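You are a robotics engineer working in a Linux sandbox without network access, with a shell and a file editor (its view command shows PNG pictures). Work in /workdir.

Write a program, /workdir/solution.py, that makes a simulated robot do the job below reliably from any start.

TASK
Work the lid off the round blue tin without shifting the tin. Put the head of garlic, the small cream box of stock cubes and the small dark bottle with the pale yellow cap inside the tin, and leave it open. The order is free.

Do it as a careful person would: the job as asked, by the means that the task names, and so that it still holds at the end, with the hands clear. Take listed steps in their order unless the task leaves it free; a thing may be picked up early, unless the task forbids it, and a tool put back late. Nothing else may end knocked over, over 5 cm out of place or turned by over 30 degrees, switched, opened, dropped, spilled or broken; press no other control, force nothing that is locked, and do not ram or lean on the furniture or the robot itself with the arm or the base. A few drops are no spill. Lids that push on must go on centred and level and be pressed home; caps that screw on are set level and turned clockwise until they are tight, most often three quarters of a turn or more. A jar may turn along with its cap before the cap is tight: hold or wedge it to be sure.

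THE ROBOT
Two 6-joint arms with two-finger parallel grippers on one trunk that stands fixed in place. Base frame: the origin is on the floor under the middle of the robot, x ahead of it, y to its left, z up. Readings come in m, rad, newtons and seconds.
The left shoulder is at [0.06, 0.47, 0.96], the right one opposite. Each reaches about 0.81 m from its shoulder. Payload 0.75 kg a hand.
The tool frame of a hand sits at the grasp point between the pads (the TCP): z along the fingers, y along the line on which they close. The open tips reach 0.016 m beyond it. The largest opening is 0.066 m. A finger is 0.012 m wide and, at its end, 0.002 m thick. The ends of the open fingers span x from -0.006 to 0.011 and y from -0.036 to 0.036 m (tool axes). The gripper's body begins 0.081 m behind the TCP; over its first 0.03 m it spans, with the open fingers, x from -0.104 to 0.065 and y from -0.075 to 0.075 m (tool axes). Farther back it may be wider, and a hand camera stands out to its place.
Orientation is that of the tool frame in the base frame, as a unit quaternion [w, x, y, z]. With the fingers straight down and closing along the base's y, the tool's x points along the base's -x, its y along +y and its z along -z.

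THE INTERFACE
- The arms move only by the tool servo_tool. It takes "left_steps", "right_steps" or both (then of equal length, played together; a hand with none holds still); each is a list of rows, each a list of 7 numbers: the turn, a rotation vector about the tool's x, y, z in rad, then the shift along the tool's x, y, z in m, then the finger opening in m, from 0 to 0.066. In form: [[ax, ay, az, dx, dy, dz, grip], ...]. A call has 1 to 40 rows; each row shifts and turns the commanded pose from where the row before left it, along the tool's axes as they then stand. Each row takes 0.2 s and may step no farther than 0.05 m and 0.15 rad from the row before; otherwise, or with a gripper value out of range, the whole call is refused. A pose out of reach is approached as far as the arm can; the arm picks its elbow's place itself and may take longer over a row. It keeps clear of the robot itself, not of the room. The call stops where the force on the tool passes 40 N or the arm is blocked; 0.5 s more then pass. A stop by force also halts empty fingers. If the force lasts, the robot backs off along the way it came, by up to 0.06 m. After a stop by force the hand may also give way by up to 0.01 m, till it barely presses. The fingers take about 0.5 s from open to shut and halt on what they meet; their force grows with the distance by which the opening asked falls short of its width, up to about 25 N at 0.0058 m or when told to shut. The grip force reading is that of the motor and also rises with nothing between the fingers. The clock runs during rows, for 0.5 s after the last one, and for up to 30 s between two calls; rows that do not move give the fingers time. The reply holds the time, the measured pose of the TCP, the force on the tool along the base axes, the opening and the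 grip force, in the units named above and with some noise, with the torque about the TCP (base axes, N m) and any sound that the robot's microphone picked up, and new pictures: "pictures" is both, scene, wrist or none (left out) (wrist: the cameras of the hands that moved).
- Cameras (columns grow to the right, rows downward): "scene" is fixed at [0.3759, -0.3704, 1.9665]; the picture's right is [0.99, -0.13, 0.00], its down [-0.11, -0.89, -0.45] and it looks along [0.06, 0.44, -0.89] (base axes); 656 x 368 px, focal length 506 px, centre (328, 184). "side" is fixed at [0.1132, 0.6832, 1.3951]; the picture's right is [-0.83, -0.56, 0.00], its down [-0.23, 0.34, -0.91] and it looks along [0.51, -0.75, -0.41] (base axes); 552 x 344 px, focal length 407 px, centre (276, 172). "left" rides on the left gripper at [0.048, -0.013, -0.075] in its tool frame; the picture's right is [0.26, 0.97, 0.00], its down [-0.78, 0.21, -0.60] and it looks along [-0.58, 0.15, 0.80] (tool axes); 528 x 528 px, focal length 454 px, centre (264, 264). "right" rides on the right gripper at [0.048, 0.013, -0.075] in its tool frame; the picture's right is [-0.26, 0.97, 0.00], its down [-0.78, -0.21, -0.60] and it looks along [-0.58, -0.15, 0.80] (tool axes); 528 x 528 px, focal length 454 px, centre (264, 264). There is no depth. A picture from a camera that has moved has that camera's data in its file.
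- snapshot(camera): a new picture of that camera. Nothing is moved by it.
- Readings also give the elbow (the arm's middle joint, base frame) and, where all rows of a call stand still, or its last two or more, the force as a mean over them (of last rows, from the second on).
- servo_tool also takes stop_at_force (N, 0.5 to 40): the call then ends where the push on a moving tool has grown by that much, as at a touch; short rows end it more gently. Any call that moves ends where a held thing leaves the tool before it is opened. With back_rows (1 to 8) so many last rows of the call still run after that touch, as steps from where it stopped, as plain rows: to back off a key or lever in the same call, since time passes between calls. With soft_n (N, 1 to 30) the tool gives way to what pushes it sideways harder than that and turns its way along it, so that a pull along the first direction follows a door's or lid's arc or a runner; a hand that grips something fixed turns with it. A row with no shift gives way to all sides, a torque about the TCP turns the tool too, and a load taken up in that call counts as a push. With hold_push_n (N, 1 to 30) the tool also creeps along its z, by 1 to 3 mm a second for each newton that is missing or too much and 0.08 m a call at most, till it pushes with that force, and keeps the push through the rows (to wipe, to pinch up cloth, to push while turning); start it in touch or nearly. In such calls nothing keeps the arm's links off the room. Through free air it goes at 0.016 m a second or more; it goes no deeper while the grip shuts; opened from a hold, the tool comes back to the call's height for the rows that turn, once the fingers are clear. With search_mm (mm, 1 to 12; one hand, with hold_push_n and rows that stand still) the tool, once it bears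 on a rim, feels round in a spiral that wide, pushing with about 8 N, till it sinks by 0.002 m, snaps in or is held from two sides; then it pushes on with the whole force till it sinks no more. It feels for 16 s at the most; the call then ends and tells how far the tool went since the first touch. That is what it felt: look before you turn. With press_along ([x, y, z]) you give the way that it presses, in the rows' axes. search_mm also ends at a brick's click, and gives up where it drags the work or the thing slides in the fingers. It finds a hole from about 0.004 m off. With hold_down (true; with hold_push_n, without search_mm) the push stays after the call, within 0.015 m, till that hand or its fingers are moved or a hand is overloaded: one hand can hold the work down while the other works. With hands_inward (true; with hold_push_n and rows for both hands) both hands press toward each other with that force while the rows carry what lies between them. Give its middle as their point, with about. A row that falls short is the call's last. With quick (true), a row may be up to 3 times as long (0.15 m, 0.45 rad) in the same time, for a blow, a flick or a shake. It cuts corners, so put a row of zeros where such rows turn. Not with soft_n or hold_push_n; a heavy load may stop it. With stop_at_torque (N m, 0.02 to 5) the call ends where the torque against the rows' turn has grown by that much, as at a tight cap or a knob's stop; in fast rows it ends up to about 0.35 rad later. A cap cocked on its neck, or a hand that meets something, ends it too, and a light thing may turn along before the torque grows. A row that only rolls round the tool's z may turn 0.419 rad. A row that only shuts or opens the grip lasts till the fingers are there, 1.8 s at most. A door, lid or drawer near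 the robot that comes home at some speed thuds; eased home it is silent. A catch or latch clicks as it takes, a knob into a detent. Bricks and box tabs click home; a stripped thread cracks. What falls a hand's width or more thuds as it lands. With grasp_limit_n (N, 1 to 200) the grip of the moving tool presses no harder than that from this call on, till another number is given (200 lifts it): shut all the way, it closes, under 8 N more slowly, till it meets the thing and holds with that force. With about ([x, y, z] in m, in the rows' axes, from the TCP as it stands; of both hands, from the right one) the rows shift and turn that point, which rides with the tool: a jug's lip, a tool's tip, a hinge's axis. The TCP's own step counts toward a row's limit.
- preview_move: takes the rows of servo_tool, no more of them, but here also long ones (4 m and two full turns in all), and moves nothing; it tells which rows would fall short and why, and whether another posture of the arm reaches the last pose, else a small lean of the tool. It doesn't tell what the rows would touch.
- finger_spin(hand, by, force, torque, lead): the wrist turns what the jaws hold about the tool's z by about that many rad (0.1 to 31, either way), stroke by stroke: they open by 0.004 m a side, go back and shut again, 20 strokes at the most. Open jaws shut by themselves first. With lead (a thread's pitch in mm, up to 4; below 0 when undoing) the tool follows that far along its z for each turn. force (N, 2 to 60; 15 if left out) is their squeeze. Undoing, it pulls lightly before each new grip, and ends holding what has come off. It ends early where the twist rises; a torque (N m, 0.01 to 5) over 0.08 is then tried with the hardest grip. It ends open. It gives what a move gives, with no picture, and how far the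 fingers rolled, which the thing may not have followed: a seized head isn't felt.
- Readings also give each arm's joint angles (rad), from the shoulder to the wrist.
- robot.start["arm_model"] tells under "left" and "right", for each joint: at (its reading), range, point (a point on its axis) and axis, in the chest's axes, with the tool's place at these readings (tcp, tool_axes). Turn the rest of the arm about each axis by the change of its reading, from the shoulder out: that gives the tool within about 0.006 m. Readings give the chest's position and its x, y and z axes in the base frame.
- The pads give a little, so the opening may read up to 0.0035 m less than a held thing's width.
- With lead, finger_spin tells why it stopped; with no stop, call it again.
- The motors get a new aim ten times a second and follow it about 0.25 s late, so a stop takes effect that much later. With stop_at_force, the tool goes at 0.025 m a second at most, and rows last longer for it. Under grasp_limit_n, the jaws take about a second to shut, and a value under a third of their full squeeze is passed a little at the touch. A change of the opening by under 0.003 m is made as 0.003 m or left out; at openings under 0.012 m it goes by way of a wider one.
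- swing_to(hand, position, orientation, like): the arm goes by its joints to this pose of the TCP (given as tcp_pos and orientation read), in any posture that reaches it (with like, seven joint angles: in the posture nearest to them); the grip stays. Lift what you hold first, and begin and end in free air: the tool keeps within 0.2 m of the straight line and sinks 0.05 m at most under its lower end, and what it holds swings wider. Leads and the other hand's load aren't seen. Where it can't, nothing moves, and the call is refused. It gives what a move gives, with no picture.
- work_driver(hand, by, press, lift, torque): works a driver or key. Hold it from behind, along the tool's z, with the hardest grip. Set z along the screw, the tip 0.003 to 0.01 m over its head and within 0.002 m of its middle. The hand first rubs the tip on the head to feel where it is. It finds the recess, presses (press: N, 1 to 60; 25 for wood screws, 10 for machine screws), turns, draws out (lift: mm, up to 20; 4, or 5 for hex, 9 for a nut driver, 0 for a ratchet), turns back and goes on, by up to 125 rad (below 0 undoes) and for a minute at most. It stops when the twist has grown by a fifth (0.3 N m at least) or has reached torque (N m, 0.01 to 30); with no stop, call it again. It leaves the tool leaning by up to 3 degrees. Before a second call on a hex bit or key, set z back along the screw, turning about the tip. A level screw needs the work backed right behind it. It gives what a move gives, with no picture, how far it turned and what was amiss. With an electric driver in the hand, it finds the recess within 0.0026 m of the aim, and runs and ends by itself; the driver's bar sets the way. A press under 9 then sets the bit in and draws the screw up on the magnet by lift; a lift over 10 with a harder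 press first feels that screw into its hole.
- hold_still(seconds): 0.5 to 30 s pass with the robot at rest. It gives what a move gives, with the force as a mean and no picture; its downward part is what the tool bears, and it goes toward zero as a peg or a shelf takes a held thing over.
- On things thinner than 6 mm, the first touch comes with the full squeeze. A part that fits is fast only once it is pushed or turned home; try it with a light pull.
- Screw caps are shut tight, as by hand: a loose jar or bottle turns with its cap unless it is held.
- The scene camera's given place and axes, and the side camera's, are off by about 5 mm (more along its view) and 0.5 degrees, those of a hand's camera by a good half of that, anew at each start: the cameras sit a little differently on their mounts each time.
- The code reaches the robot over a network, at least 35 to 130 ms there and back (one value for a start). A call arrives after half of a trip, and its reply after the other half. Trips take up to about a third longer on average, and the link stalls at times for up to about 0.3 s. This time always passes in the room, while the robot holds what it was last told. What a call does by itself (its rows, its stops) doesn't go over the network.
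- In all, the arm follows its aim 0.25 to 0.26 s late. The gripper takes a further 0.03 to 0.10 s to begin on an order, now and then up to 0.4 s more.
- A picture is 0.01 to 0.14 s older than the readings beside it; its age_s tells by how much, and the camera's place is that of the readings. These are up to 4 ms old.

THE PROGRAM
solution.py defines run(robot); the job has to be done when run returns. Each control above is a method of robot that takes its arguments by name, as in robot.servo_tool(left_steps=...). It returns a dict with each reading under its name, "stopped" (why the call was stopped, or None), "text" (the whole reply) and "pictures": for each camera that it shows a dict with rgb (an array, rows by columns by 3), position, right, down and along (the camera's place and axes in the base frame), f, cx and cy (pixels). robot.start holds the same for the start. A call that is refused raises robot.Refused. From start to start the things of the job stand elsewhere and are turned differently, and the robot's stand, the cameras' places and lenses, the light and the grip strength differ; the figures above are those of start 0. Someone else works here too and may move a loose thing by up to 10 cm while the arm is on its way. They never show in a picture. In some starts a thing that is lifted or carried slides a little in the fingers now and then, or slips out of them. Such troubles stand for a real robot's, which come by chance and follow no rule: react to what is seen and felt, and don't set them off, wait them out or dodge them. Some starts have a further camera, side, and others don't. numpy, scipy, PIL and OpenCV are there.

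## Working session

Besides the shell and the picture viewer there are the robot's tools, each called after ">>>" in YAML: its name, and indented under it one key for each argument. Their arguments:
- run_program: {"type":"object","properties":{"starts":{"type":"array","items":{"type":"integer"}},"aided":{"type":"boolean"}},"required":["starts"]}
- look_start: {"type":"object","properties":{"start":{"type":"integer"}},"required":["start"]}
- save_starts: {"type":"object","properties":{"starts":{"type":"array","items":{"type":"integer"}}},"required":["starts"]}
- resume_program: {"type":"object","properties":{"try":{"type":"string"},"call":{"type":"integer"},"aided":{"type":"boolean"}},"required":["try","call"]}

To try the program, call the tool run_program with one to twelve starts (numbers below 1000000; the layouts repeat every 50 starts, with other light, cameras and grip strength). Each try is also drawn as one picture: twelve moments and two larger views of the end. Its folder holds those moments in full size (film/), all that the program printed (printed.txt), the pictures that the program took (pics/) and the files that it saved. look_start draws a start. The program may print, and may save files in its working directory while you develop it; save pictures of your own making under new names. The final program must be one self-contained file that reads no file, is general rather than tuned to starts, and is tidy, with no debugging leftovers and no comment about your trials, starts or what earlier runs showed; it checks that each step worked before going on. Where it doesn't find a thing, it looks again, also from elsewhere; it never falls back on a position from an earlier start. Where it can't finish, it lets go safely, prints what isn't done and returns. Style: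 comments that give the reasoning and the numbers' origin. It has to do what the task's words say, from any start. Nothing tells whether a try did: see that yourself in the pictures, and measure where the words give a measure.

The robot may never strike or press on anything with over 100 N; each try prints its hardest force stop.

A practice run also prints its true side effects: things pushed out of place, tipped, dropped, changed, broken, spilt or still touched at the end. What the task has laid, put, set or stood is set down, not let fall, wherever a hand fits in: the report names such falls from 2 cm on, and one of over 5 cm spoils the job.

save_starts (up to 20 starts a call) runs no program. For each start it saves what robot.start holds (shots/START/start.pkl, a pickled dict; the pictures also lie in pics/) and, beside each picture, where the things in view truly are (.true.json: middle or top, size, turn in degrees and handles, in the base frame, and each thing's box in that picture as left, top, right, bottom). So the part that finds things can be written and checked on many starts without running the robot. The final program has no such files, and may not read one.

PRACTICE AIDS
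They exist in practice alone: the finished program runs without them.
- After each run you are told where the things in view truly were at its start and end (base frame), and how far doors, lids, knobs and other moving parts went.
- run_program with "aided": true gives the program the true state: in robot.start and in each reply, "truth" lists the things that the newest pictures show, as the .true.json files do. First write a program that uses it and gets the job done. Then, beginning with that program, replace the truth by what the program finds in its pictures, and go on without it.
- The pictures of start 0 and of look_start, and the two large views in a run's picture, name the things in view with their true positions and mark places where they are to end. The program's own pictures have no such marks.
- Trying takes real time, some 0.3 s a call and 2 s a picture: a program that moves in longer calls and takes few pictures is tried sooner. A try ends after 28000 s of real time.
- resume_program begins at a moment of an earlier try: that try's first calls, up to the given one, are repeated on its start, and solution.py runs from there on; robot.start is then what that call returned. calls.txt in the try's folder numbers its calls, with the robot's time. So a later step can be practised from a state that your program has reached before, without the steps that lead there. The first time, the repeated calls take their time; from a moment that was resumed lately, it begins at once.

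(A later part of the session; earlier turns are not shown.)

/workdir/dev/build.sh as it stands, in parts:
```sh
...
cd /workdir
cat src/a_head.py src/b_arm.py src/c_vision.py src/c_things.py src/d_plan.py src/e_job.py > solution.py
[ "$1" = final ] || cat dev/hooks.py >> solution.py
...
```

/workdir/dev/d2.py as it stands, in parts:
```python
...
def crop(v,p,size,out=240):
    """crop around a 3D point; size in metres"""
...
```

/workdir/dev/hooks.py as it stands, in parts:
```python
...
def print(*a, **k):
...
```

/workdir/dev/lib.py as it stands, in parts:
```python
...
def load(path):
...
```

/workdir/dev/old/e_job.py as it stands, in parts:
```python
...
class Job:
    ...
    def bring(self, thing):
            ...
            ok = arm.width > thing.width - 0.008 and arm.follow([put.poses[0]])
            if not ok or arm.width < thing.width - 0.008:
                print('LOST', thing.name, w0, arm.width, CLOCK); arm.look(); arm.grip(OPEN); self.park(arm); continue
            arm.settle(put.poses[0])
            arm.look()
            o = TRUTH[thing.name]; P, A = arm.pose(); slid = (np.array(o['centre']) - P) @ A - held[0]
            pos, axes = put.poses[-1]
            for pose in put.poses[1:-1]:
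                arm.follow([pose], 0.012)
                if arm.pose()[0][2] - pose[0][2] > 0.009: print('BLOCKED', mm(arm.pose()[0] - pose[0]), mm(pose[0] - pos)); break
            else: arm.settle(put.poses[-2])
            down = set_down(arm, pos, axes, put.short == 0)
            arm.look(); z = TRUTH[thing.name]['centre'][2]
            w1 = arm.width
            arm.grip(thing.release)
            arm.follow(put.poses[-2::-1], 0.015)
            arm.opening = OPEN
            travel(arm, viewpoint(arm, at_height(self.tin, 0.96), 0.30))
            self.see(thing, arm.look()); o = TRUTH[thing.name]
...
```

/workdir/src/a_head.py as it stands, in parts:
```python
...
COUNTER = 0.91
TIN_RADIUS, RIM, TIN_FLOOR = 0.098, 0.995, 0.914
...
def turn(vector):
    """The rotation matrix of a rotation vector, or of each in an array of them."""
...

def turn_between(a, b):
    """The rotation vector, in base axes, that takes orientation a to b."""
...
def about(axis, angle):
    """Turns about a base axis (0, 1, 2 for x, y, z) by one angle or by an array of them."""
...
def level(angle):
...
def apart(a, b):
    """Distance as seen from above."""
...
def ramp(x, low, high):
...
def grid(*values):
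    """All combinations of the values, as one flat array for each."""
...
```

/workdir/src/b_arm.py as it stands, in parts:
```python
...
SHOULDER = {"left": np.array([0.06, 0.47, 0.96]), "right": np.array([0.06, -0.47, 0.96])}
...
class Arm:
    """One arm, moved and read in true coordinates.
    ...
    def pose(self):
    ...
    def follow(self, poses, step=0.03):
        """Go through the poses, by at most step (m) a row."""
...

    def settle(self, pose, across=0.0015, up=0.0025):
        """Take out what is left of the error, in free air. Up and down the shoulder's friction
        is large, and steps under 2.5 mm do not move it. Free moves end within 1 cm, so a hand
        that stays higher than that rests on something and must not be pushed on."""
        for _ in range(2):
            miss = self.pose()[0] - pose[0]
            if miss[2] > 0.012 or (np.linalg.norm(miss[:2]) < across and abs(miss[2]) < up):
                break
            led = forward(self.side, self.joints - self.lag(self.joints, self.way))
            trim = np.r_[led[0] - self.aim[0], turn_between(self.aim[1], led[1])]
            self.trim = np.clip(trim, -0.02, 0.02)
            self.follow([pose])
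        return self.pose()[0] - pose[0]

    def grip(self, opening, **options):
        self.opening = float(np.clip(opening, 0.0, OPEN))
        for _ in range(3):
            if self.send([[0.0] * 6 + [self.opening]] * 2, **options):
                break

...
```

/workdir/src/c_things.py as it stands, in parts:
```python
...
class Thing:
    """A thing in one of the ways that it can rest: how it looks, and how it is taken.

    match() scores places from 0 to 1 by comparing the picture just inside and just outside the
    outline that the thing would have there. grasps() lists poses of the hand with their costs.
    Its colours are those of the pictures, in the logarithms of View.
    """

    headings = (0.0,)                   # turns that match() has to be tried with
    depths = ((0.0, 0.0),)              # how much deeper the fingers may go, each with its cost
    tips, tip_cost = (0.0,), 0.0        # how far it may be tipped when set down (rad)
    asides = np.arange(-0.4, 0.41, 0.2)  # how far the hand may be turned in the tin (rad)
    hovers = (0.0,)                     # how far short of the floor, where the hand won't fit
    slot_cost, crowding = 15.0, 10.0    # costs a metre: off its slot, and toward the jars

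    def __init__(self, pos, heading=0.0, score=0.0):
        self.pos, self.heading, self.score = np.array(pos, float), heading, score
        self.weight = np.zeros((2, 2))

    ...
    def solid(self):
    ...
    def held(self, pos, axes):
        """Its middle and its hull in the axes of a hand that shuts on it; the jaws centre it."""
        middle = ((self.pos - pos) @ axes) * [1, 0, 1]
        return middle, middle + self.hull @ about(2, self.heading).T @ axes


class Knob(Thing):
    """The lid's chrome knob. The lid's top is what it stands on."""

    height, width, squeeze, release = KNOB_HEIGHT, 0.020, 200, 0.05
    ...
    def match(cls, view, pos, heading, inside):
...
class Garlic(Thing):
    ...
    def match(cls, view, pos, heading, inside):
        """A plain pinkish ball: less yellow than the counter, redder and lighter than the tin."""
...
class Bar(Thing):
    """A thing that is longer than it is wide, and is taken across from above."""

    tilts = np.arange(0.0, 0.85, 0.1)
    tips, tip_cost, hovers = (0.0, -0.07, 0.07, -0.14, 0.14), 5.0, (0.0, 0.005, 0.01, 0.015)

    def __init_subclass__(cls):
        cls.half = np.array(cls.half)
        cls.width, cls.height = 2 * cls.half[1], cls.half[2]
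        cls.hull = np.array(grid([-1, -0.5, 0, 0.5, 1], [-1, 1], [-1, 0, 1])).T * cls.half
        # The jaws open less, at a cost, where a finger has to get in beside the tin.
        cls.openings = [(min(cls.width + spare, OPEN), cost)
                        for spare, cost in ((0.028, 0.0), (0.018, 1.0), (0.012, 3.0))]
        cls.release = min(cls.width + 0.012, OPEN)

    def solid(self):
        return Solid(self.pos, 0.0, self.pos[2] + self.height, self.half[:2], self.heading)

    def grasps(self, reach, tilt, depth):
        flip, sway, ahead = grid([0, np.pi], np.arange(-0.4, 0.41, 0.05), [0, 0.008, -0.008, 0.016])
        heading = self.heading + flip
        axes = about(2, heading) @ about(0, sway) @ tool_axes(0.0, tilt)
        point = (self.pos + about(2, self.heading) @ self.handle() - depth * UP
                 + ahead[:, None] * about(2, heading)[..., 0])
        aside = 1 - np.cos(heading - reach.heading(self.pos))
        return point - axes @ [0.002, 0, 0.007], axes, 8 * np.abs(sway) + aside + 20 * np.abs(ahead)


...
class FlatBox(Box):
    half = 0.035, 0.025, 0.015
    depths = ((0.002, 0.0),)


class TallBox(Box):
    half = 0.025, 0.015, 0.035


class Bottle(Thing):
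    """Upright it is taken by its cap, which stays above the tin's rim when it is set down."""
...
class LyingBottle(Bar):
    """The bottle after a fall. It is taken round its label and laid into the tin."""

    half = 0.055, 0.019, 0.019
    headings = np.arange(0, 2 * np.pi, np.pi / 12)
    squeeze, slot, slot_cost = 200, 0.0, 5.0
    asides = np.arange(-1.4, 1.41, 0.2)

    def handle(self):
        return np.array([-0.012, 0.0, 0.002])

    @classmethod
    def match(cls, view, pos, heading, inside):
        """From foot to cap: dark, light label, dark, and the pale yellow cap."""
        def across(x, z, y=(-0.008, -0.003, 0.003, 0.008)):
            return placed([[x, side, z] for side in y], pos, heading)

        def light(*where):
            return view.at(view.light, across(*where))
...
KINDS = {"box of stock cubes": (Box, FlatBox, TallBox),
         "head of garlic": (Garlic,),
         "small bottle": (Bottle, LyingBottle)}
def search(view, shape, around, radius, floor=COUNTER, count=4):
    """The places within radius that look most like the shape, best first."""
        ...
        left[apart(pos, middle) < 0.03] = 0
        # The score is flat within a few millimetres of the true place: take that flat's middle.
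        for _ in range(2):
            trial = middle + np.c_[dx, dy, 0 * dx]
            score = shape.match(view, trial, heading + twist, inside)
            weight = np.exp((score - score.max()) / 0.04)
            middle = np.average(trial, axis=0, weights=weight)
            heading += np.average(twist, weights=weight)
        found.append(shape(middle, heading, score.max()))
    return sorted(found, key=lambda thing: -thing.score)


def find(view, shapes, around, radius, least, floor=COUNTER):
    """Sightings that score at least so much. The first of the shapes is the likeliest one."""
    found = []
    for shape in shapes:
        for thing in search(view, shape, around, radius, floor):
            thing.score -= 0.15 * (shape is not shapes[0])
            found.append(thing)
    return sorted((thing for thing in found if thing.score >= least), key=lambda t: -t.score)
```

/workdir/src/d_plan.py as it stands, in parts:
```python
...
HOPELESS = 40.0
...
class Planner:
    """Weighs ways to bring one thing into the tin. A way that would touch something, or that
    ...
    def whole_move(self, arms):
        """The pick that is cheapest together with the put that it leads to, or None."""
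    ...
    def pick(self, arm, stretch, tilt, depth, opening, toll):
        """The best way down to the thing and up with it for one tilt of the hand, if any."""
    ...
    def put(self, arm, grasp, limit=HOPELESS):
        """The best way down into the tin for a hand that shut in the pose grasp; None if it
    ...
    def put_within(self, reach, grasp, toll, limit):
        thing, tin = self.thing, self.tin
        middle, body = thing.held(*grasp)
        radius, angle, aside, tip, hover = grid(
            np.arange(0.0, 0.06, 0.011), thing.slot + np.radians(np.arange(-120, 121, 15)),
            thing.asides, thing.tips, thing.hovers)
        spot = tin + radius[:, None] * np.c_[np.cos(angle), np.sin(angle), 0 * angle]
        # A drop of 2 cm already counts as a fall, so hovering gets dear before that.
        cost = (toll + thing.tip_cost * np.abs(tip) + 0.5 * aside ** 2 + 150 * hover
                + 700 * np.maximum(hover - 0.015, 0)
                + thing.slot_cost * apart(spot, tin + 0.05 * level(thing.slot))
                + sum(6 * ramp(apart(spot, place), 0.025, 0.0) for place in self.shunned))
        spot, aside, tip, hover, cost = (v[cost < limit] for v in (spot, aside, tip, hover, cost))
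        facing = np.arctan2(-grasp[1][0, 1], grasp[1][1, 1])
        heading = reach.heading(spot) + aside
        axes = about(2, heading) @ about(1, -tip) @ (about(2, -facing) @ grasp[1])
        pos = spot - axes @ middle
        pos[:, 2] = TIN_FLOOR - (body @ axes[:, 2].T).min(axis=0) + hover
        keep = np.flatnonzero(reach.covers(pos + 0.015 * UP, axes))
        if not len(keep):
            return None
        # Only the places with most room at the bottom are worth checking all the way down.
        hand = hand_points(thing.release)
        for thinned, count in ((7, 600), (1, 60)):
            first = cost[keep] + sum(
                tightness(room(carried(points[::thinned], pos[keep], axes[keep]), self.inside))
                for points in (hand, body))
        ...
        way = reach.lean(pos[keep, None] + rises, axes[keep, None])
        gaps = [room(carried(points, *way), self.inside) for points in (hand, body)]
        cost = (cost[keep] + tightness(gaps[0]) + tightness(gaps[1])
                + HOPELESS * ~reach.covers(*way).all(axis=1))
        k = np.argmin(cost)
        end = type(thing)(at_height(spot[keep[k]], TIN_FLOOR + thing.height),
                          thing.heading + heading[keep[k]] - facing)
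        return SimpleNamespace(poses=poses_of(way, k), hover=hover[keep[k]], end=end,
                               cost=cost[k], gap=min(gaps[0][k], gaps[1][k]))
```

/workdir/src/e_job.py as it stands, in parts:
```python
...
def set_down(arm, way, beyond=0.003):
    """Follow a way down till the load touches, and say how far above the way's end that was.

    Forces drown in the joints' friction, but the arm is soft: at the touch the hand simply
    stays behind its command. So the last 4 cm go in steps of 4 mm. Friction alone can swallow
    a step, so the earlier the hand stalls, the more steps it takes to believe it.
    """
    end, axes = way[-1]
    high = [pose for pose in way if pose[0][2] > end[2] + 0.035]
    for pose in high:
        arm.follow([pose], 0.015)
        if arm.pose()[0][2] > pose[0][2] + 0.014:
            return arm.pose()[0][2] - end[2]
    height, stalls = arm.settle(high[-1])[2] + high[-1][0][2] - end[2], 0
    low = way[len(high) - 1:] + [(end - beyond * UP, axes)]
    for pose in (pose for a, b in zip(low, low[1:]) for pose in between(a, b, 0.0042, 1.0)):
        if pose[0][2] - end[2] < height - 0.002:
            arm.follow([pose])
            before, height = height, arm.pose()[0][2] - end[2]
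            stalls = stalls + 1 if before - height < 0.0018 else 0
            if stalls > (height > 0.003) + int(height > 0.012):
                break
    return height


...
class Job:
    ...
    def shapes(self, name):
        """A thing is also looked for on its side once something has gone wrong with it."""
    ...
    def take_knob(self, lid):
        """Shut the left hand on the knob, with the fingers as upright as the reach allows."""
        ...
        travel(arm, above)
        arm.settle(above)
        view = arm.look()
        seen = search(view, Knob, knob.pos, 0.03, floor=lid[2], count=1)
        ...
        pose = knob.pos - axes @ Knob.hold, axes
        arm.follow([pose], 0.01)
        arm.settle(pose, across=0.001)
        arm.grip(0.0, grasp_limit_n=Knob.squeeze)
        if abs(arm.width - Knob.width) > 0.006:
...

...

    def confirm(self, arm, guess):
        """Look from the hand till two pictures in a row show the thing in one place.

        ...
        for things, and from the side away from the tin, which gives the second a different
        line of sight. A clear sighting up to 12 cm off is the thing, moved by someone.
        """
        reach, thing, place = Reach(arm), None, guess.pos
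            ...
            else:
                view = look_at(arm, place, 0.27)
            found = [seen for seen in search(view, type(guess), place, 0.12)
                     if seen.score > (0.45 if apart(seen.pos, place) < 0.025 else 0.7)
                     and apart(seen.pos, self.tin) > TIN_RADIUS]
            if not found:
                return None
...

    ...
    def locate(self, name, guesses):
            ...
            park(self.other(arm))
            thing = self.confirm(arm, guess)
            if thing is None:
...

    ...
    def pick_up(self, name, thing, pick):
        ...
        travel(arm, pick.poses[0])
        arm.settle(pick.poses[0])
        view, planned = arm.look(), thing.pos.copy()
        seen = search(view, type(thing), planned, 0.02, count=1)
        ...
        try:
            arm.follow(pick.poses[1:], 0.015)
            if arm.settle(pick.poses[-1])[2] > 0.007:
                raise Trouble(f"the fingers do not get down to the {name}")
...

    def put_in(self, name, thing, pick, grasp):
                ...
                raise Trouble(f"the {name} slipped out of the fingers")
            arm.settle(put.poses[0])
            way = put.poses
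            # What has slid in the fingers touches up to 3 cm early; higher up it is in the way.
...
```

```bash
cd /workdir; cat dev/t14.py; head -c 600 dev/layouts.json
```

```text
import json,time,sys,os
exec(''.join(open(f'/workdir/src/{n}.py').read() for n in 'a_head b_arm c_vision c_things d_plan'.split()))
class R: start={s+k:v for s in SHOULDER for k,v in (('_joint angles',[0,0,0,1,0,1,0]),('_width',.066))}
arms=[Arm(R,s) for s in SHOULDER]
LAY=json.load(open('dev/layouts.json'))
LAY['x']=dict(tin=[.49,-.12],box=[.58,.15,50],gar=[.5,-.27,0],bot=[.65,0.0,0])
LAY['y']=dict(tin=[.54,.08],box=[.6,.25,70],gar=[.55,-.07,0],bot=[.7,0.22,0])
LAY['z']=dict(tin=[.54,.03],box=[.55,.16,0],gar=[.45,-.2,0],bot=[.74,0.15,0])
for s,l in LAY.items():
    if sys.argv[1:] and s not in sys.argv[1:]: continue
    tin=np.r_[l['tin'],RIM]
    T=[c(np.r_[l[k][:2],z],np.radians(l[k][2])) for c,k,z in ((Box,'box',.935),(Garlic,'gar',.933),(Bottle,'bot',.965))]
    o=f'{s:>2}'; t0=time.time()
    for i,t in enumerate(T):
        P=Planner(t,tin,[u.solid() for u in T if u is not t],[])
        p=P.whole_move(arms[1:] if os.environ.get("R") and i==1 else arms)
        if not p: o+=' | NONE'; continue
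        q=P.put(p.arm,p.poses[-1]); T[i]=q.end; d=q.end.pos-tin
        tl=lambda A:np.degrees(np.arccos(-A[2,2])); sp=max(inverse(p.arm.side,*x)[1] for x in p.poses+p.lift+q.poses)
        o+=f' | {p.arm.side[0]} {p.cost:4.1f}+{q.cost:4.1f} o{p.opening*1000:2.0f} t{tl(p.poses[-1][1]):2.0f}>{tl(q.poses[0][1]):2.0f}>{tl(q.poses[-1][1]):2.0f} g{p.gap*1000:3.0f},{q.gap*1000:3.0f} h{q.hover*1000:2.0f} r{np.hypot(*d[:2])*1000:2.0f}@{np.degrees(np.arctan2(d[1],d[0])):4.0f} {sp*1000:.0f}'
    print(o,f'{time.time()-t0:.1f}s')
{"0": {"tin": [0.49, 0.03], "box": [0.407, 0.257, -114.0], "gar": [0.371, -0.126, 113.0], "bot": [0.748, 0.17, 18.0]}, "1": {"tin": [0.44, 0.08], "box": [0.425, 0.311, 15.0], "gar": [0.357, -0.103, 124.0], "bot": [0.662, 0.217, -179.0]}, "2": {"tin": [0.44, -0.12], "box": [0.349, 0.181, -135.0], "gar": [0.32, -0.269, 56.0], "bot": [0.672, 0.048, -104.0]}, "3": {"tin": [0.49, -0.07], "box": [0.587, 0.183, 137.0], "gar": [0.371, -0.268, -132.0], "bot": [0.659, 0.102, 124.0]}, "4": {"tin": [0.44, 0.08], "box": [0.436, 0.269, 126.0], "gar": [0.379, -0.168, 16.0], "bot": [0.613, 0.181, -39.0]}, "5"
```

```bash
cd /workdir; cat > dev/t26.py <<'E'
# Monte Carlo of the planner on fallen and moved things
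import json,time,os
from lib import *
class R: start={s+k:v for s in SHOULDER for k,v in (('_joint angles',[0,0,0,1,0,1,0]),('_width',.066))}
arms=[Arm(R,s) for s in SHOULDER]
LAY=json.load(open('dev/layouts.json'))
mode=sys.argv[1]; rng=np.random.default_rng(int(sys.argv[2]) if sys.argv[2:] else 0)
def near(cls,l,tin,heading,r=0.08):
    while True:
        p=np.r_[np.array(l[:2])+r*np.sqrt(rng.random())*level(rng.random()*7)[:2],COUNTER+cls.height]; t=cls(p,heading)
        h=p+t.hull@about(2,heading).T
        if apart(h,tin).min()>TIN_RADIUS+0.002 and p[0]>tin[0]-0.145 and p[0]<tin[0]+0.27: return t
for s,l in LAY.items():
    tin=np.r_[l['tin'],RIM]
    T=[c(np.r_[l[k][:2],z],np.radians(l[k][2])) for c,k,z in ((Box,'box',.935),(Garlic,'gar',.933),(Bottle,'bot',.965))]
    if 'f' in mode: T[0]=near(FlatBox,l['box'],tin,rng.random()*np.pi)
    if 't' in mode: T[0]=near(TallBox,l['box'],tin,rng.random()*np.pi)
    if 'b' in mode: T[0]=near(Box,l['box'],tin,rng.random()*np.pi,.1)
    if 'g' in mode: T[1]=near(Garlic,l['gar'],tin,0,.1)
    if 'u' in mode: T[2]=near(Bottle,l['bot'],tin,0,.1)
    if 'l' in mode: T[2]=near(LyingBottle,l['bot'],tin,rng.random()*2*np.pi)
    o=f'{s:>2}'; t0=time.time()
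    for i,t in enumerate(T):
        P=Planner(t,tin,[u.solid() for u in T if u is not t],[])
        p=P.whole_move(arms)
        if not p: o+=f' | NONE at {t.pos[:2].round(2)} h{np.degrees(t.heading):.0f} wall {1000*(apart(t.pos+t.hull@about(2,t.heading).T,tin).min()-TIN_RADIUS):.0f}'; continue
        q=P.put(p.arm,p.poses[-1]); T[i]=q.end; d=q.end.pos-tin
        tl=lambda A:np.degrees(np.arccos(-A[2,2]))
        o+=f' | {p.arm.side[0]} {p.cost:4.1f}+{q.cost:4.1f} t{tl(p.poses[-1][1]):2.0f} g{p.gap*1000:3.0f},{q.gap*1000:3.0f} h{q.hover*1000:2.0f} r{np.hypot(*d[:2])*1000:2.0f}@{np.degrees(np.arctan2(d[1],d[0])):4.0f}'
    print(o,f'{time.time()-t0:.0f}s',flush=True)
E
(python dev/t26.py l > /tmp/l.txt &  python dev/t26.py f > /tmp/f.txt; wait); cat /tmp/l.txt /tmp/f.txt
```

```text
 0 | l  1.7+ 1.5 t17 g 27, 12 h 0 r33@ 115 | l  0.7+ 2.0 t52 g 13, 11 h 0 r44@ -60 | NONE at [0.76 0.16] h229 wall 142 6s
 1 | l  1.2+ 0.9 t 0 g 29, 15 h 0 r44@ 115 | l  0.7+ 1.2 t40 g 12, 20 h 0 r44@ -75 | l  0.5+15.3 t40 g 14,  0 h15 r22@  30 7s
 2 | r  1.7+ 2.9 t46 g 22, 11 h 0 r44@  85 | r  1.1+ 0.7 t11 g 13, 18 h 0 r44@-120 | NONE at [0.68 0.05] h196 wall 133 5s
 3 | l  2.8+ 4.1 t34 g 24, 10 h15 r33@ 130 | r  0.8+ 2.5 t34 g 12,  8 h 0 r44@-135 | l  1.4+18.7 t46 g 12, -1 h15 r11@ 120 7s
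 4 | l  0.8+ 0.9 t 0 g 29, 15 h 0 r44@ 115 | l  0.7+ 1.3 t52 g 13, 20 h 0 r44@ -75 | l  1.0+ 7.7 t 6 g 15,  1 h 0 r33@ 120 8s
 5 | l  1.4+ 3.2 t29 g 14,  6 h 0 r33@ 115 | r  0.9+ 1.4 t29 g 12, 12 h 0 r44@-120 | l  6.2+15.0 t47 g  8,  0 h15 r33@ -15 7s
 6 | l  1.2+ 3.2 t29 g 27,  6 h 0 r33@ 115 | r  0.9+ 1.4 t29 g 12, 14 h 0 r44@-105 | NONE at [0.59 0.01] h241 wall 20 5s
 7 | l  1.7+ 1.1 t 6 g 19, 22 h 0 r33@ 115 | l  1.5+ 1.5 t59 g 15, 19 h 0 r55@ -75 | l  1.0+11.5 t34 g 14,  0 h 5 r44@  15 11s
 8 | l  0.5+ 5.1 t29 g 27,  7 h15 r33@ 130 | r  0.6+ 9.6 t56 g 13,  1 h15 r44@-135 | NONE at [0.73 0.12] h247 wall 83 7s
 9 | l  1.1+ 3.2 t29 g 27,  6 h 0 r33@ 115 | r  1.0+ 1.2 t11 g 13, 12 h 0 r55@-120 | l  1.9+16.1 t46 g 10,  0 h15 r22@ -30 6s
10 | l  2.4+ 4.1 t34 g 35, 10 h15 r33@ 130 | r  0.8+ 2.7 t34 g 12,  7 h 0 r44@-135 | NONE at [0.63 0.04] h189 wall 26 6s
11 | l  6.6+ 3.4 t24 g  6,  9 h 0 r22@ 145 | r  0.7+ 2.4 t40 g 12, 10 h 0 r44@-120 | l  5.5+12.5 t27 g  7,  0 h10 r11@ 120 10s
12 | l  0.9+ 2.7 t23 g 27,  9 h 5 r33@ 130 | r  1.0+ 4.9 t23 g 12,  7 h15 r44@-120 | l  6.9+13.5 t43 g  5,  2 h15 r33@ -30 9s
13 | l  1.0+ 1.1 t 6 g 23, 22 h 0 r33@ 115 | l  3.4+ 1.5 t56 g 10, 18 h 0 r55@ -75 | l  1.0+10.7 t34 g 14,  1 h15 r44@  15 11s
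14 | l  0.6+ 1.5 t17 g 27, 12 h 0 r33@ 115 | r  1.0+ 1.8 t17 g 12, 10 h 0 r44@-120 | NONE at [0.71 0.1 ] h82 wall 149 2s
15 | l  1.2+ 0.9 t 0 g 29, 15 h 0 r44@ 115 | l  0.6+ 1.3 t52 g 13, 20 h 0 r44@ -75 | l  1.3+ 7.7 t 6 g 15,  1 h 0 r33@ 120 5s
16 | l  0.9+ 1.0 t 6 g 28, 23 h 0 r33@ 115 | l  0.6+ 1.5 t59 g 13, 18 h 0 r55@ -75 | l  0.9+11.4 t29 g 14,  1 h15 r44@  15 4s
17 | l  0.7+ 1.5 t17 g 27, 12 h 0 r33@ 115 | r  0.8+ 2.3 t40 g 12,  9 h 0 r44@-120 | l 14.1+14.6 t32 g  3,  0 h15 r11@  45 3s
18 | l  0.6+ 2.7 t23 g 27,  9 h 5 r33@ 130 | r  0.7+ 5.3 t46 g 12,  6 h15 r44@-120 | l 13.9+18.6 t25 g  4,  0 h10 r33@  75 4s
19 | l  0.8+ 1.0 t 6 g 28, 23 h 0 r33@ 115 | r  0.9+ 4.9 t34 g 12,  5 h 0 r33@-120 | NONE at [0.68 0.22] h242 wall 149 4s
 0 | l  1.1+ 2.5 t11 g 14,  8 h 0 r33@ 145 | l  0.7+ 1.5 t46 g 12, 15 h 0 r55@ -75 | l  0.0+ 2.4 t72 g 70,  9 h 0 r55@   0 4s
 1 | l  1.3+ 1.2 t 0 g 15, 19 h 0 r33@ 115 | l  0.7+ 1.4 t52 g 13, 16 h 0 r55@ -75 | l  0.0+ 0.7 t54 g 69, 16 h 0 r55@   0 4s
 2 | r  1.7+ 3.0 t40 g 13, 12 h 0 r33@  70 | r  1.1+ 0.8 t11 g 13, 18 h 0 r44@-120 | l  0.0+ 3.6 t69 g 75,  5 h 0 r55@ -15 4s
 3 | l  0.8+14.7 t34 g 13, -1 h15 r33@ 130 | r  1.1+ 3.6 t11 g 13,  6 h 0 r55@-135 | l  0.0+ 1.0 t63 g 78, 16 h 0 r44@ -30 5s
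 4 | l  1.3+ 1.2 t 0 g 15, 19 h 0 r33@ 115 | l  0.6+ 1.5 t56 g 13, 16 h 0 r55@ -75 | l  0.0+ 0.7 t43 g 53, 16 h 0 r55@   0 3s
 5 | r  2.7+ 3.2 t35 g  7, 15 h 0 r33@  55 | r  0.9+ 1.0 t29 g 12, 18 h 0 r44@-120 | l  0.1+ 1.8 t57 g 34,  9 h 0 r55@ -45 4s
 6 | l  1.9+ 7.2 t23 g 13,  4 h15 r22@ 115 | r  1.0+ 1.7 t23 g 12, 12 h 0 r55@-135 | l  0.0+ 0.9 t60 g 65, 17 h 0 r55@ -30 5s
 7 | l  1.7+ 1.2 t 0 g 15, 19 h 0 r33@ 115 | l  1.5+ 1.5 t59 g 15, 19 h 0 r55@ -75 | l  0.0+ 0.7 t49 g 80, 16 h 0 r55@   0 7s
 8 | l 10.3+18.7 t39 g  1, -0 h15 r33@-125 | r  0.6+ 9.1 t56 g 13,  2 h 0 r55@  -0 | l  0.0+ 1.5 t60 g 90, 19 h 0 r44@  90 8s
 9 | l  2.1+ 7.2 t23 g 13,  4 h15 r22@ 115 | r  1.0+ 1.7 t11 g 13, 11 h 0 r55@-135 | l  0.0+ 0.9 t60 g 90, 17 h 0 r55@ -30 5s
10 | l  1.5+14.7 t34 g 13, -1 h15 r33@ 130 | r  0.7+ 4.0 t46 g 12,  9 h 5 r55@  -0 | l  0.1+ 1.9 t66 g 47, 11 h 0 r44@ -75 6s
11 | l  1.2+ 3.0 t17 g 13,  7 h 0 r33@ 115 | l  0.6+ 1.6 t59 g 13, 13 h 0 r55@ -75 | l  0.3+ 0.7 t52 g 22, 15 h 0 r55@   0 4s
12 | l  1.3+ 5.4 t17 g 13,  9 h15 r22@ 130 | r  0.5+ 6.1 t59 g 13,  8 h15 r55@ -15 | l  0.0+ 1.7 t46 g 81, 11 h 0 r55@  45 7s
13 | l  5.3+ 2.3 t14 g  6, 20 h 0 r33@ 175 | l  3.4+ 1.8 t56 g 10, 16 h 0 r55@ -45 | l  0.0+ 0.8 t43 g 53, 17 h 0 r44@  30 8s
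14 | l  1.6+ 3.0 t17 g 13,  7 h 0 r33@ 115 | r  0.7+ 2.8 t40 g 12,  8 h 0 r44@-105 | l  0.0+ 0.7 t54 g 69, 20 h 0 r55@ -15 4s
15 | l  1.2+ 1.2 t 0 g 15, 19 h 0 r33@ 115 | l  0.6+ 1.4 t52 g 13, 16 h 0 r55@ -75 | l  0.0+ 0.7 t57 g 66, 16 h 0 r55@   0 4s
16 | l  1.2+ 1.5 t 6 g 14, 14 h 0 r33@ 130 | l  0.6+ 1.5 t59 g 13, 19 h 0 r55@ -75 | l  0.0+ 0.6 t43 g 54, 20 h 0 r55@   0 3s
17 | l  1.4+ 3.5 t23 g 13,  9 h 5 r33@ 115 | r  0.9+ 2.6 t34 g 12,  8 h 0 r44@-105 | l  0.2+ 0.7 t54 g 30, 19 h 0 r55@ -15 4s
18 | l  1.6+ 5.4 t29 g 13,  7 h15 r22@ 130 | r  0.6+ 5.9 t52 g 13,  7 h15 r55@ -15 | l  0.3+ 1.8 t60 g 23, 12 h 0 r55@ -75 6s
19 | l  1.1+ 1.5 t 6 g 14, 14 h 0 r33@ 130 | r  0.7+ 5.8 t52 g 13,  7 h15 r55@  -0 | l  0.0+ 1.3 t40 g 90, 18 h 0 r44@ -75 7s
```

```bash
cd /workdir; cp -r src dev/old/src_019; python - <<'E'
def sub(f,a,b):
    s=open(f).read(); assert s.count(a)==1,(f,a,s.count(a)); open(f,'w').write(s.replace(a,b))
T='src/c_things.py'; P='src/d_plan.py'
sub(T,'''    headings = (0.0,)                   # turns that match() has to be tried with
''','''    headings = (0.0,)                   # turns that match() has to be tried with
    doubt = 0.0                         # taken off the score of a way to rest that is unusual
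''')
sub(T,'''        return middle, middle + self.hull @ about(2, self.heading).T @ axes
''','''        return middle, middle + self.hull @ about(2, self.heading).T @ axes

    def resting(self, axes):
        """The best axes to set it down with, for a hand that took it with these."""
        return axes
''')
sub(T,'''    tilts = np.arange(0.0, 0.85, 0.1)
    tips, tip_cost, hovers = (0.0, -0.07, 0.07, -0.14, 0.14), 5.0, (0.0, 0.005, 0.01, 0.015)
''','''    tilts, sways = np.arange(0.0, 0.85, 0.1), np.arange(-0.4, 0.41, 0.05)
    tips, tip_cost = (0.0, -0.07, 0.07, -0.14, 0.14), 3.0
    hovers = 0.0, 0.005, 0.01, 0.015, 0.025
''')
sub(T,'''        cls.hull = np.array(grid([-1, -0.5, 0, 0.5, 1], [-1, 1], [-1, 0, 1])).T * cls.half
''','''        if "hull" not in vars(cls):
            cls.hull = np.array(grid([-1, -0.5, 0, 0.5, 1], [-1, 1], [-1, 0, 1])).T * cls.half
''')
sub(T,'''grid([0, np.pi], np.arange(-0.4, 0.41, 0.05), [0, 0.008, -0.008, 0.016])''','''grid([0, np.pi], self.sways, [0, 0.008, -0.008, 0.016])''')
sub(T,'''    half = 0.035, 0.025, 0.015
    depths = ((0.002, 0.0),)
''','''    half, doubt = (0.035, 0.025, 0.015), 0.03
    depths = ((0.002, 0.0),)
''')
sub(T,'''    half = 0.025, 0.015, 0.035
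''','''    half, doubt = (0.025, 0.015, 0.035), 0.08
''')
sub(T,'''    half = 0.055, 0.019, 0.019
    headings = np.arange(0, 2 * np.pi, np.pi / 12)
    squeeze, slot, slot_cost = 200, 0.0, 5.0
    asides = np.arange(-1.4, 1.41, 0.2)

    def handle(self):
        return np.array([-0.012, 0.0, 0.002])
''','''    half, hull = (0.055, 0.019, 0.019), Bottle.hull @ about(1, np.pi / 2).T
    headings, doubt = np.arange(0, 2 * np.pi, np.pi / 12), 0.15
    squeeze, slot, slot_cost = 200, 0.0, 5.0
    tilts, sways = np.arange(0.0, 1.15, 0.1), np.arange(-0.6, 0.61, 0.05)
    tips, tip_cost, hovers = np.arange(0.3, -0.61, -0.15), 0.5, (0.0, 0.008, 0.016, 0.028)
    asides = np.arange(-1.2, 1.21, 0.2)

    def handle(self):
        return np.array([-0.012, 0.0, 0.002])

    def resting(self, axes):
        """It is round, so the hand may turn about its axis till the jaws are level."""
        sway = np.arctan(axes[2, 1] / (axes[:, 1] @ level(self.heading + np.pi / 2)))
        return turn(-sway * level(self.heading)) @ axes
''')
sub(T,'''    """Sightings that score at least so much. The first of the shapes is the likeliest one."""
    found = []
    for shape in shapes:
        for thing in search(view, shape, around, radius, floor):
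            thing.score -= 0.15 * (shape is not shapes[0])
            found.append(thing)
''','''    """Sightings of any of the shapes that score at least so much, best first."""
    found = [thing for shape in shapes for thing in search(view, shape, around, radius, floor)]
''')
sub(T,"found.append(shape(middle, heading, score.max()))","found.append(shape(middle, heading, score.max() - shape.doubt))")
sub(P,'''        # A drop of 2 cm already counts as a fall, so hovering gets dear before that.
        cost = (toll + thing.tip_cost * np.abs(tip) + 0.5 * aside ** 2 + 150 * hover
                + 700 * np.maximum(hover - 0.015, 0)
                + thing.slot_cost * apart(spot, tin + 0.05 * level(thing.slot))
                + sum(6 * ramp(apart(spot, place), 0.025, 0.0) for place in self.shunned))
        spot, aside, tip, hover, cost = (v[cost < limit] for v in (spot, aside, tip, hover, cost))
        facing = np.arctan2(-grasp[1][0, 1], grasp[1][1, 1])
        heading = reach.heading(spot) + aside
        axes = about(2, heading) @ about(1, -tip) @ (about(2, -facing) @ grasp[1])
        pos = spot - axes @ middle
        pos[:, 2] = TIN_FLOOR - (body @ axes[:, 2].T).min(axis=0) + hover
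''','''        resting = thing.resting(grasp[1])
        facing = np.arctan2(-resting[0, 1], resting[1, 1])
        tipped = about(1, -np.asarray(thing.tips)) @ about(2, -facing) @ resting
        spot[:, 2] = TIN_FLOOR + hover - (tipped[:, 2] @ (body - middle).T).min(axis=1)[tip]
        # How far it sinks when let go. 2 cm already count as a fall, so it gets dear before that.
        drop = np.maximum(spot[:, 2] - TIN_FLOOR - thing.height, hover)
        cost = (toll + thing.tip_cost * np.abs(thing.tips)[tip] + 0.5 * aside ** 2
                + 150 * drop + 700 * np.maximum(drop - 0.015, 0) + HOPELESS * 2 * (drop > 0.038)
                + thing.slot_cost * apart(spot, tin + 0.05 * level(thing.slot))
                + sum(6 * ramp(apart(spot, place), 0.025, 0.0) for place in self.shunned))
        spot, aside, tip, hover, cost = (v[cost < limit] for v in (spot, aside, tip, hover, cost))
        heading = reach.heading(spot) + aside
        axes = about(2, heading) @ tipped[tip]
        pos = spot - axes @ middle
''')
sub(P,"thing.asides, thing.tips, thing.hovers)","thing.asides, range(len(thing.tips)), thing.hovers)")
sub(P,"cost=cost[k], gap=min(gaps[0][k], gaps[1][k]))","cost=cost[k], gap=min(gaps[0][k], gaps[1][k]), drop=spot[keep[k], 2] - end.pos[2])")
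E
sed -i 's/h{q.hover\*1000:2.0f}/h{q.hover*1000:2.0f},{q.drop*1000:2.0f}/' dev/t26.py
(python dev/t26.py l > /tmp/l.txt &  python dev/t26.py l 1 > /tmp/f.txt; wait); cat /tmp/l.txt; cut -d'|' -f4 /tmp/f.txt
```

```text
 0 | l  1.7+ 1.5 t17 g 27, 12 h 0, 0 r33@ 115 | l  0.7+ 2.2 t46 g 12, 11 h 0, 2 r44@ -60 | NONE at [0.76 0.16] h229 wall 146 4s
 1 | l  1.2+ 0.9 t 0 g 29, 15 h 0, 0 r44@ 115 | l  1.0+ 1.2 t29 g 12, 16 h 0, 0 r44@ -75 | l  0.5+ 8.9 t40 g 14,  3 h 0,14 r44@   0 5s
 2 | r  1.7+ 3.3 t46 g 22, 11 h 0, 5 r44@  85 | r  1.0+ 1.1 t23 g 12, 18 h 0, 2 r44@-120 | NONE at [0.68 0.05] h196 wall 136 3s
 3 | l  2.8+ 4.1 t34 g 24, 10 h15,15 r33@ 130 | r  0.8+ 2.7 t34 g 12,  8 h 0, 1 r44@-135 | l  0.7+18.3 t57 g 14,  0 h 0,14 r22@ 120 4s
 4 | l  0.8+ 0.9 t 0 g 29, 15 h 0, 0 r44@ 115 | l  0.7+ 1.5 t52 g 13, 20 h 0, 2 r44@ -75 | l  0.6+ 8.9 t40 g 14,  3 h 0,14 r44@   0 5s
 5 | l  1.4+ 3.4 t29 g 14,  6 h 0, 2 r33@ 115 | r  1.0+ 1.5 t23 g 12, 15 h 0, 1 r55@-135 | l  4.4+16.4 t53 g  5,  0 h 8,15 r33@ -30 4s
 6 | l  1.2+ 3.4 t29 g 27,  6 h 0, 2 r33@ 115 | r  0.9+ 1.6 t29 g 12, 14 h 0, 1 r44@-105 | l 21.9+15.0 t41 g  0,  0 h16,16 r11@  75 3s
 7 | l  1.7+ 1.1 t 6 g 19, 22 h 0, 0 r33@ 115 | l  1.5+ 1.7 t59 g 15, 18 h 0, 2 r55@ -75 | l  1.0+11.0 t34 g 14,  3 h 0,15 r44@   0 6s
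 8 | l  0.4+ 5.6 t40 g 27,  6 h10,15 r33@ 130 | r  1.5+ 9.0 t34 g 15,  3 h10,12 r44@-135 | NONE at [0.73 0.12] h247 wall 88 4s
 9 | l  1.1+ 3.4 t29 g 27,  6 h 0, 2 r33@ 115 | r  1.0+ 1.5 t11 g 13, 12 h 0, 2 r55@-120 | l  0.6+18.4 t52 g 14,  0 h 8,16 r22@ -30 4s
10 | l  2.4+ 4.1 t34 g 35, 10 h15,15 r33@ 130 | r  0.8+ 2.9 t34 g 12,  7 h 0, 2 r44@-135 | l 15.7+23.8 t49 g -1,  0 h16,24 r33@ 120 5s
11 | l  6.6+ 3.8 t24 g  6,  9 h 0, 5 r22@ 145 | r  0.7+ 2.7 t40 g 12, 10 h 0, 2 r44@-120 | l  4.0+12.3 t46 g  7,  0 h 0,14 r44@  30 6s
12 | l  0.9+ 2.7 t23 g 27,  9 h 5, 5 r33@ 130 | r  1.8+ 4.6 t23 g 16,  6 h10,12 r44@-120 | l  6.6+14.3 t33 g  4,  0 h 0, 7 r33@ 120 6s
13 | l  1.0+ 1.1 t 6 g 23, 22 h 0, 0 r33@ 115 | l  3.4+ 1.8 t56 g 10, 18 h 0, 2 r55@ -75 | l  1.0+10.6 t34 g 14,  3 h 0,15 r44@  15 7s
14 | l  0.6+ 1.5 t17 g 27, 12 h 0, 0 r33@ 115 | r  1.1+ 2.0 t11 g 13, 10 h 0, 1 r44@-120 | NONE at [0.71 0.1 ] h82 wall 150 2s
15 | l  1.2+ 0.9 t 0 g 29, 15 h 0, 0 r44@ 115 | l  0.6+ 1.5 t52 g 13, 20 h 0, 1 r44@ -75 | l  0.7+ 8.9 t40 g 14,  3 h 0,14 r44@   0 5s
16 | l  0.9+ 1.0 t 6 g 28, 23 h 0, 0 r33@ 115 | l  0.6+ 1.8 t59 g 13, 18 h 0, 2 r55@ -75 | l  1.0+ 9.9 t23 g 14,  3 h16,16 r44@  15 4s
17 | l  0.7+ 1.5 t17 g 27, 12 h 0, 0 r33@ 115 | r  0.8+ 2.5 t40 g 12,  9 h 0, 1 r44@-120 | l 12.6+10.0 t34 g  2,  0 h 0, 2 r22@ 120 4s
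18 | l  0.6+ 2.7 t23 g 27,  9 h 5, 5 r33@ 130 | r  1.1+ 5.3 t11 g 13,  7 h15,15 r44@-120 | l 11.7+14.4 t28 g  1,  0 h 8,16 r11@ 120 5s
19 | l  0.8+ 1.0 t 6 g 28, 23 h 0, 0 r33@ 115 | r  0.9+ 5.2 t34 g 12,  5 h 0, 2 r33@-120 | l 14.6+ 8.7 t35 g  1,  3 h 8,15 r44@  15 5s
 l  0.6+15.4 t46 g 14,  0 h 0,15 r44@  30 6s
 l  1.0+ 6.3 t23 g 14,  4 h 0, 8 r44@  30 5s
 NONE at [0.68 0.04] h198 wall 132 3s
 NONE at [0.69 0.07] h194 wall 93 3s
 l  1.2+ 8.2 t40 g 14,  3 h 0,15 r44@  30 5s
 l  2.9+14.0 t34 g 14,  0 h 8,16 r33@ 120 4s
 l  1.3+13.6 t52 g 14,  0 h 0,14 r22@ 105 5s
 l  0.6+10.8 t34 g 14,  0 h 0, 7 r11@  60 6s
 l  5.5+23.1 t58 g  7,  0 h 0,22 r33@ 120 5s
 l  0.5+12.8 t52 g 14,  0 h 0,14 r22@ 120 4s
 NONE at [ 0.64 -0.01] h224 wall 14 3s
 l  1.9+11.0 t40 g  8, -0 h 0, 7 r44@  30 4s
 l 13.7+11.2 t34 g  2,  2 h 8,15 r44@  30 5s
 l  4.1+11.8 t41 g  7,  0 h 0,15 r33@  30 8s
 NONE at [0.67 0.03] h53 wall 87 2s
 l  1.2+ 8.9 t40 g 14,  3 h 0,14 r44@   0 6s
 l 16.6+ 8.7 t35 g  1,  3 h 8,15 r44@  15 4s
 l  0.7+11.7 t52 g 14,  0 h 0,14 r11@ 105 4s
 NONE at [0.7  0.02] h232 wall 67 5s
 l  4.0+10.2 t36 g  7,  3 h 8,16 r44@   0 7s
```

```bash
cd /workdir; python - <<'E'
def sub(f,a,b):
    s=open(f).read(); assert s.count(a)==1,(f,a,s.count(a)); open(f,'w').write(s.replace(a,b))
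A='src/b_arm.py'; J='src/e_job.py'
s=open(A).read(); a=s.index('    def settle('); b=s.index('    def grip(')
open(A,'w').write(s[:a]+'''    def allow_for(self, pose):
        """Offset all further commands by what the hand, in free air, misses this pose by."""
        pos, axes = self.pose()
        miss = np.r_[pos - pose[0], turn_between(pose[1], axes)]
        self.trim = np.clip(self.trim + miss, -0.02, 0.02)

    def settle(self, way, across=0.0025, up=0.003):
        """Mend the miss at the end of a way down, and say what is left of it.

        A joint that turns back has first to cross its friction, which is not known well enough
        for small steps; so the hand backs off and comes in again. Free moves end within 1 cm:
        a hand that stays higher than that rests on something and must not be pushed on.
        """
        for _ in range(2):
            miss = self.pose()[0] - way[-1][0]
            if miss[2] > 0.012 or (np.linalg.norm(miss[:2]) < across and abs(miss[2]) < up):
                break
            self.allow_for(way[-1])
            self.follow(way[-2:], 0.012)
        return self.pose()[0] - way[-1][0]

'''+s[b:])
sub(J,"arm.settle(high[-1])[2]","arm.settle(high)[2]")
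sub(J,"        arm.settle(above)\n","        arm.allow_for(above)\n")
sub(J,'''        arm.follow([pose], 0.01)
        arm.settle(pose, across=0.001)
''','''        arm.follow([pose], 0.012)
        arm.settle([above, pose], across=0.0015)
''')
sub(J,"        arm.settle(pick.poses[0])\n","        arm.allow_for(pick.poses[0])\n")
sub(J,'''            arm.follow(pick.poses[1:], 0.015)
            if arm.settle(pick.poses[-1])[2] > 0.007:''','''            arm.follow(pick.poses[1:], 0.012)
            if arm.settle(pick.poses)[2] > 0.007:''')
sub(J,"            arm.settle(put.poses[0])\n","            arm.allow_for(put.poses[0])\n")
sub(J,"def confirm(self, arm, guess):","def confirm(self, arm, name, guess):")
sub(J,'''        line of sight. A clear sighting up to 12 cm off is the thing, moved by someone.
''','''        line of sight. It also tells how the thing rests, since sizes show best from afar. A
        clear sighting up to 12 cm off is the thing, moved by someone.
''')
sub(J,'''            found = [seen for seen in search(view, type(guess), place, 0.12)
                     if seen.score > (0.45 if apart(seen.pos, place) < 0.025 else 0.7)
                     and apart(seen.pos, self.tin) > TIN_RADIUS]
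''','''            shapes = [type(thing)] if thing else self.shapes(name)
            found = [seen for seen in find(view, shapes, place, 0.12, least=0.45)
                     if (seen.score > 0.7 or apart(seen.pos, place) < 0.03)
                     and apart(seen.pos, self.tin) > TIN_RADIUS]
''')
sub(J,"thing = self.confirm(arm, guess)","thing = self.confirm(arm, name, guess)")
E
cat > dev/t27.py <<'E'
from lib import *
for f in '184_scene 186_left 189_left 191_left'.split():
    v=load('runs/019_start65/pics/'+f)
    print(f,[(s.__name__,[(round(float(t.score),2),(t.pos[:2]*1000).round().tolist(),round(float(np.degrees(t.heading)))) for t in search(v,s,np.array([0.58,0.23,0]),0.12,count=3)]) for s in KINDS['small bottle']])
W=Image.new('RGB',(4*400,400))
for i,f in enumerate('184_scene 186_left 189_left 191_left'.split()):
    im=Image.open(f'runs/019_start65/pics/{f}.png').convert('RGB')
    if 'scene' in f: im=im.crop((180,20,380,220))
    W.paste(im.resize((400,400),Image.LANCZOS),((i%4)*400,(i//4)*400))
W.save('dev/m.png')
E
python dev/t27.py
```

```text
184_scene [('Bottle', []), ('LyingBottle', [(0.85, [620.0, 227.0], 337), (0.85, [593.0, 238.0], 158), (0.33, [557.0, 229.0], 18)])]
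186_left [('Bottle', [(0.34, [554.0, 286.0], 0), (0.33, [693.0, 226.0], 0), (0.22, [670.0, 193.0], 0)]), ('LyingBottle', [(0.85, [610.0, 243.0], 337), (0.77, [667.0, 166.0], 338), (0.71, [634.0, 146.0], 266)])]
189_left [('Bottle', [(0.37, [671.0, 169.0], 0), (0.37, [691.0, 199.0], 0), (0.34, [679.0, 291.0], 0)]), ('LyingBottle', [(0.85, [620.0, 232.0], 337), (0.84, [595.0, 242.0], 156), (0.6, [635.0, 132.0], 184)])]
191_left [('Bottle', [(0.22, [662.0, 275.0], 0), (0.2, [549.0, 241.0], 0), (0.16, [667.0, 235.0], 0)]), ('LyingBottle', [(0.85, [622.0, 226.0], 336), (0.69, [658.0, 283.0], 140), (0.58, [611.0, 197.0], 242)])]
```

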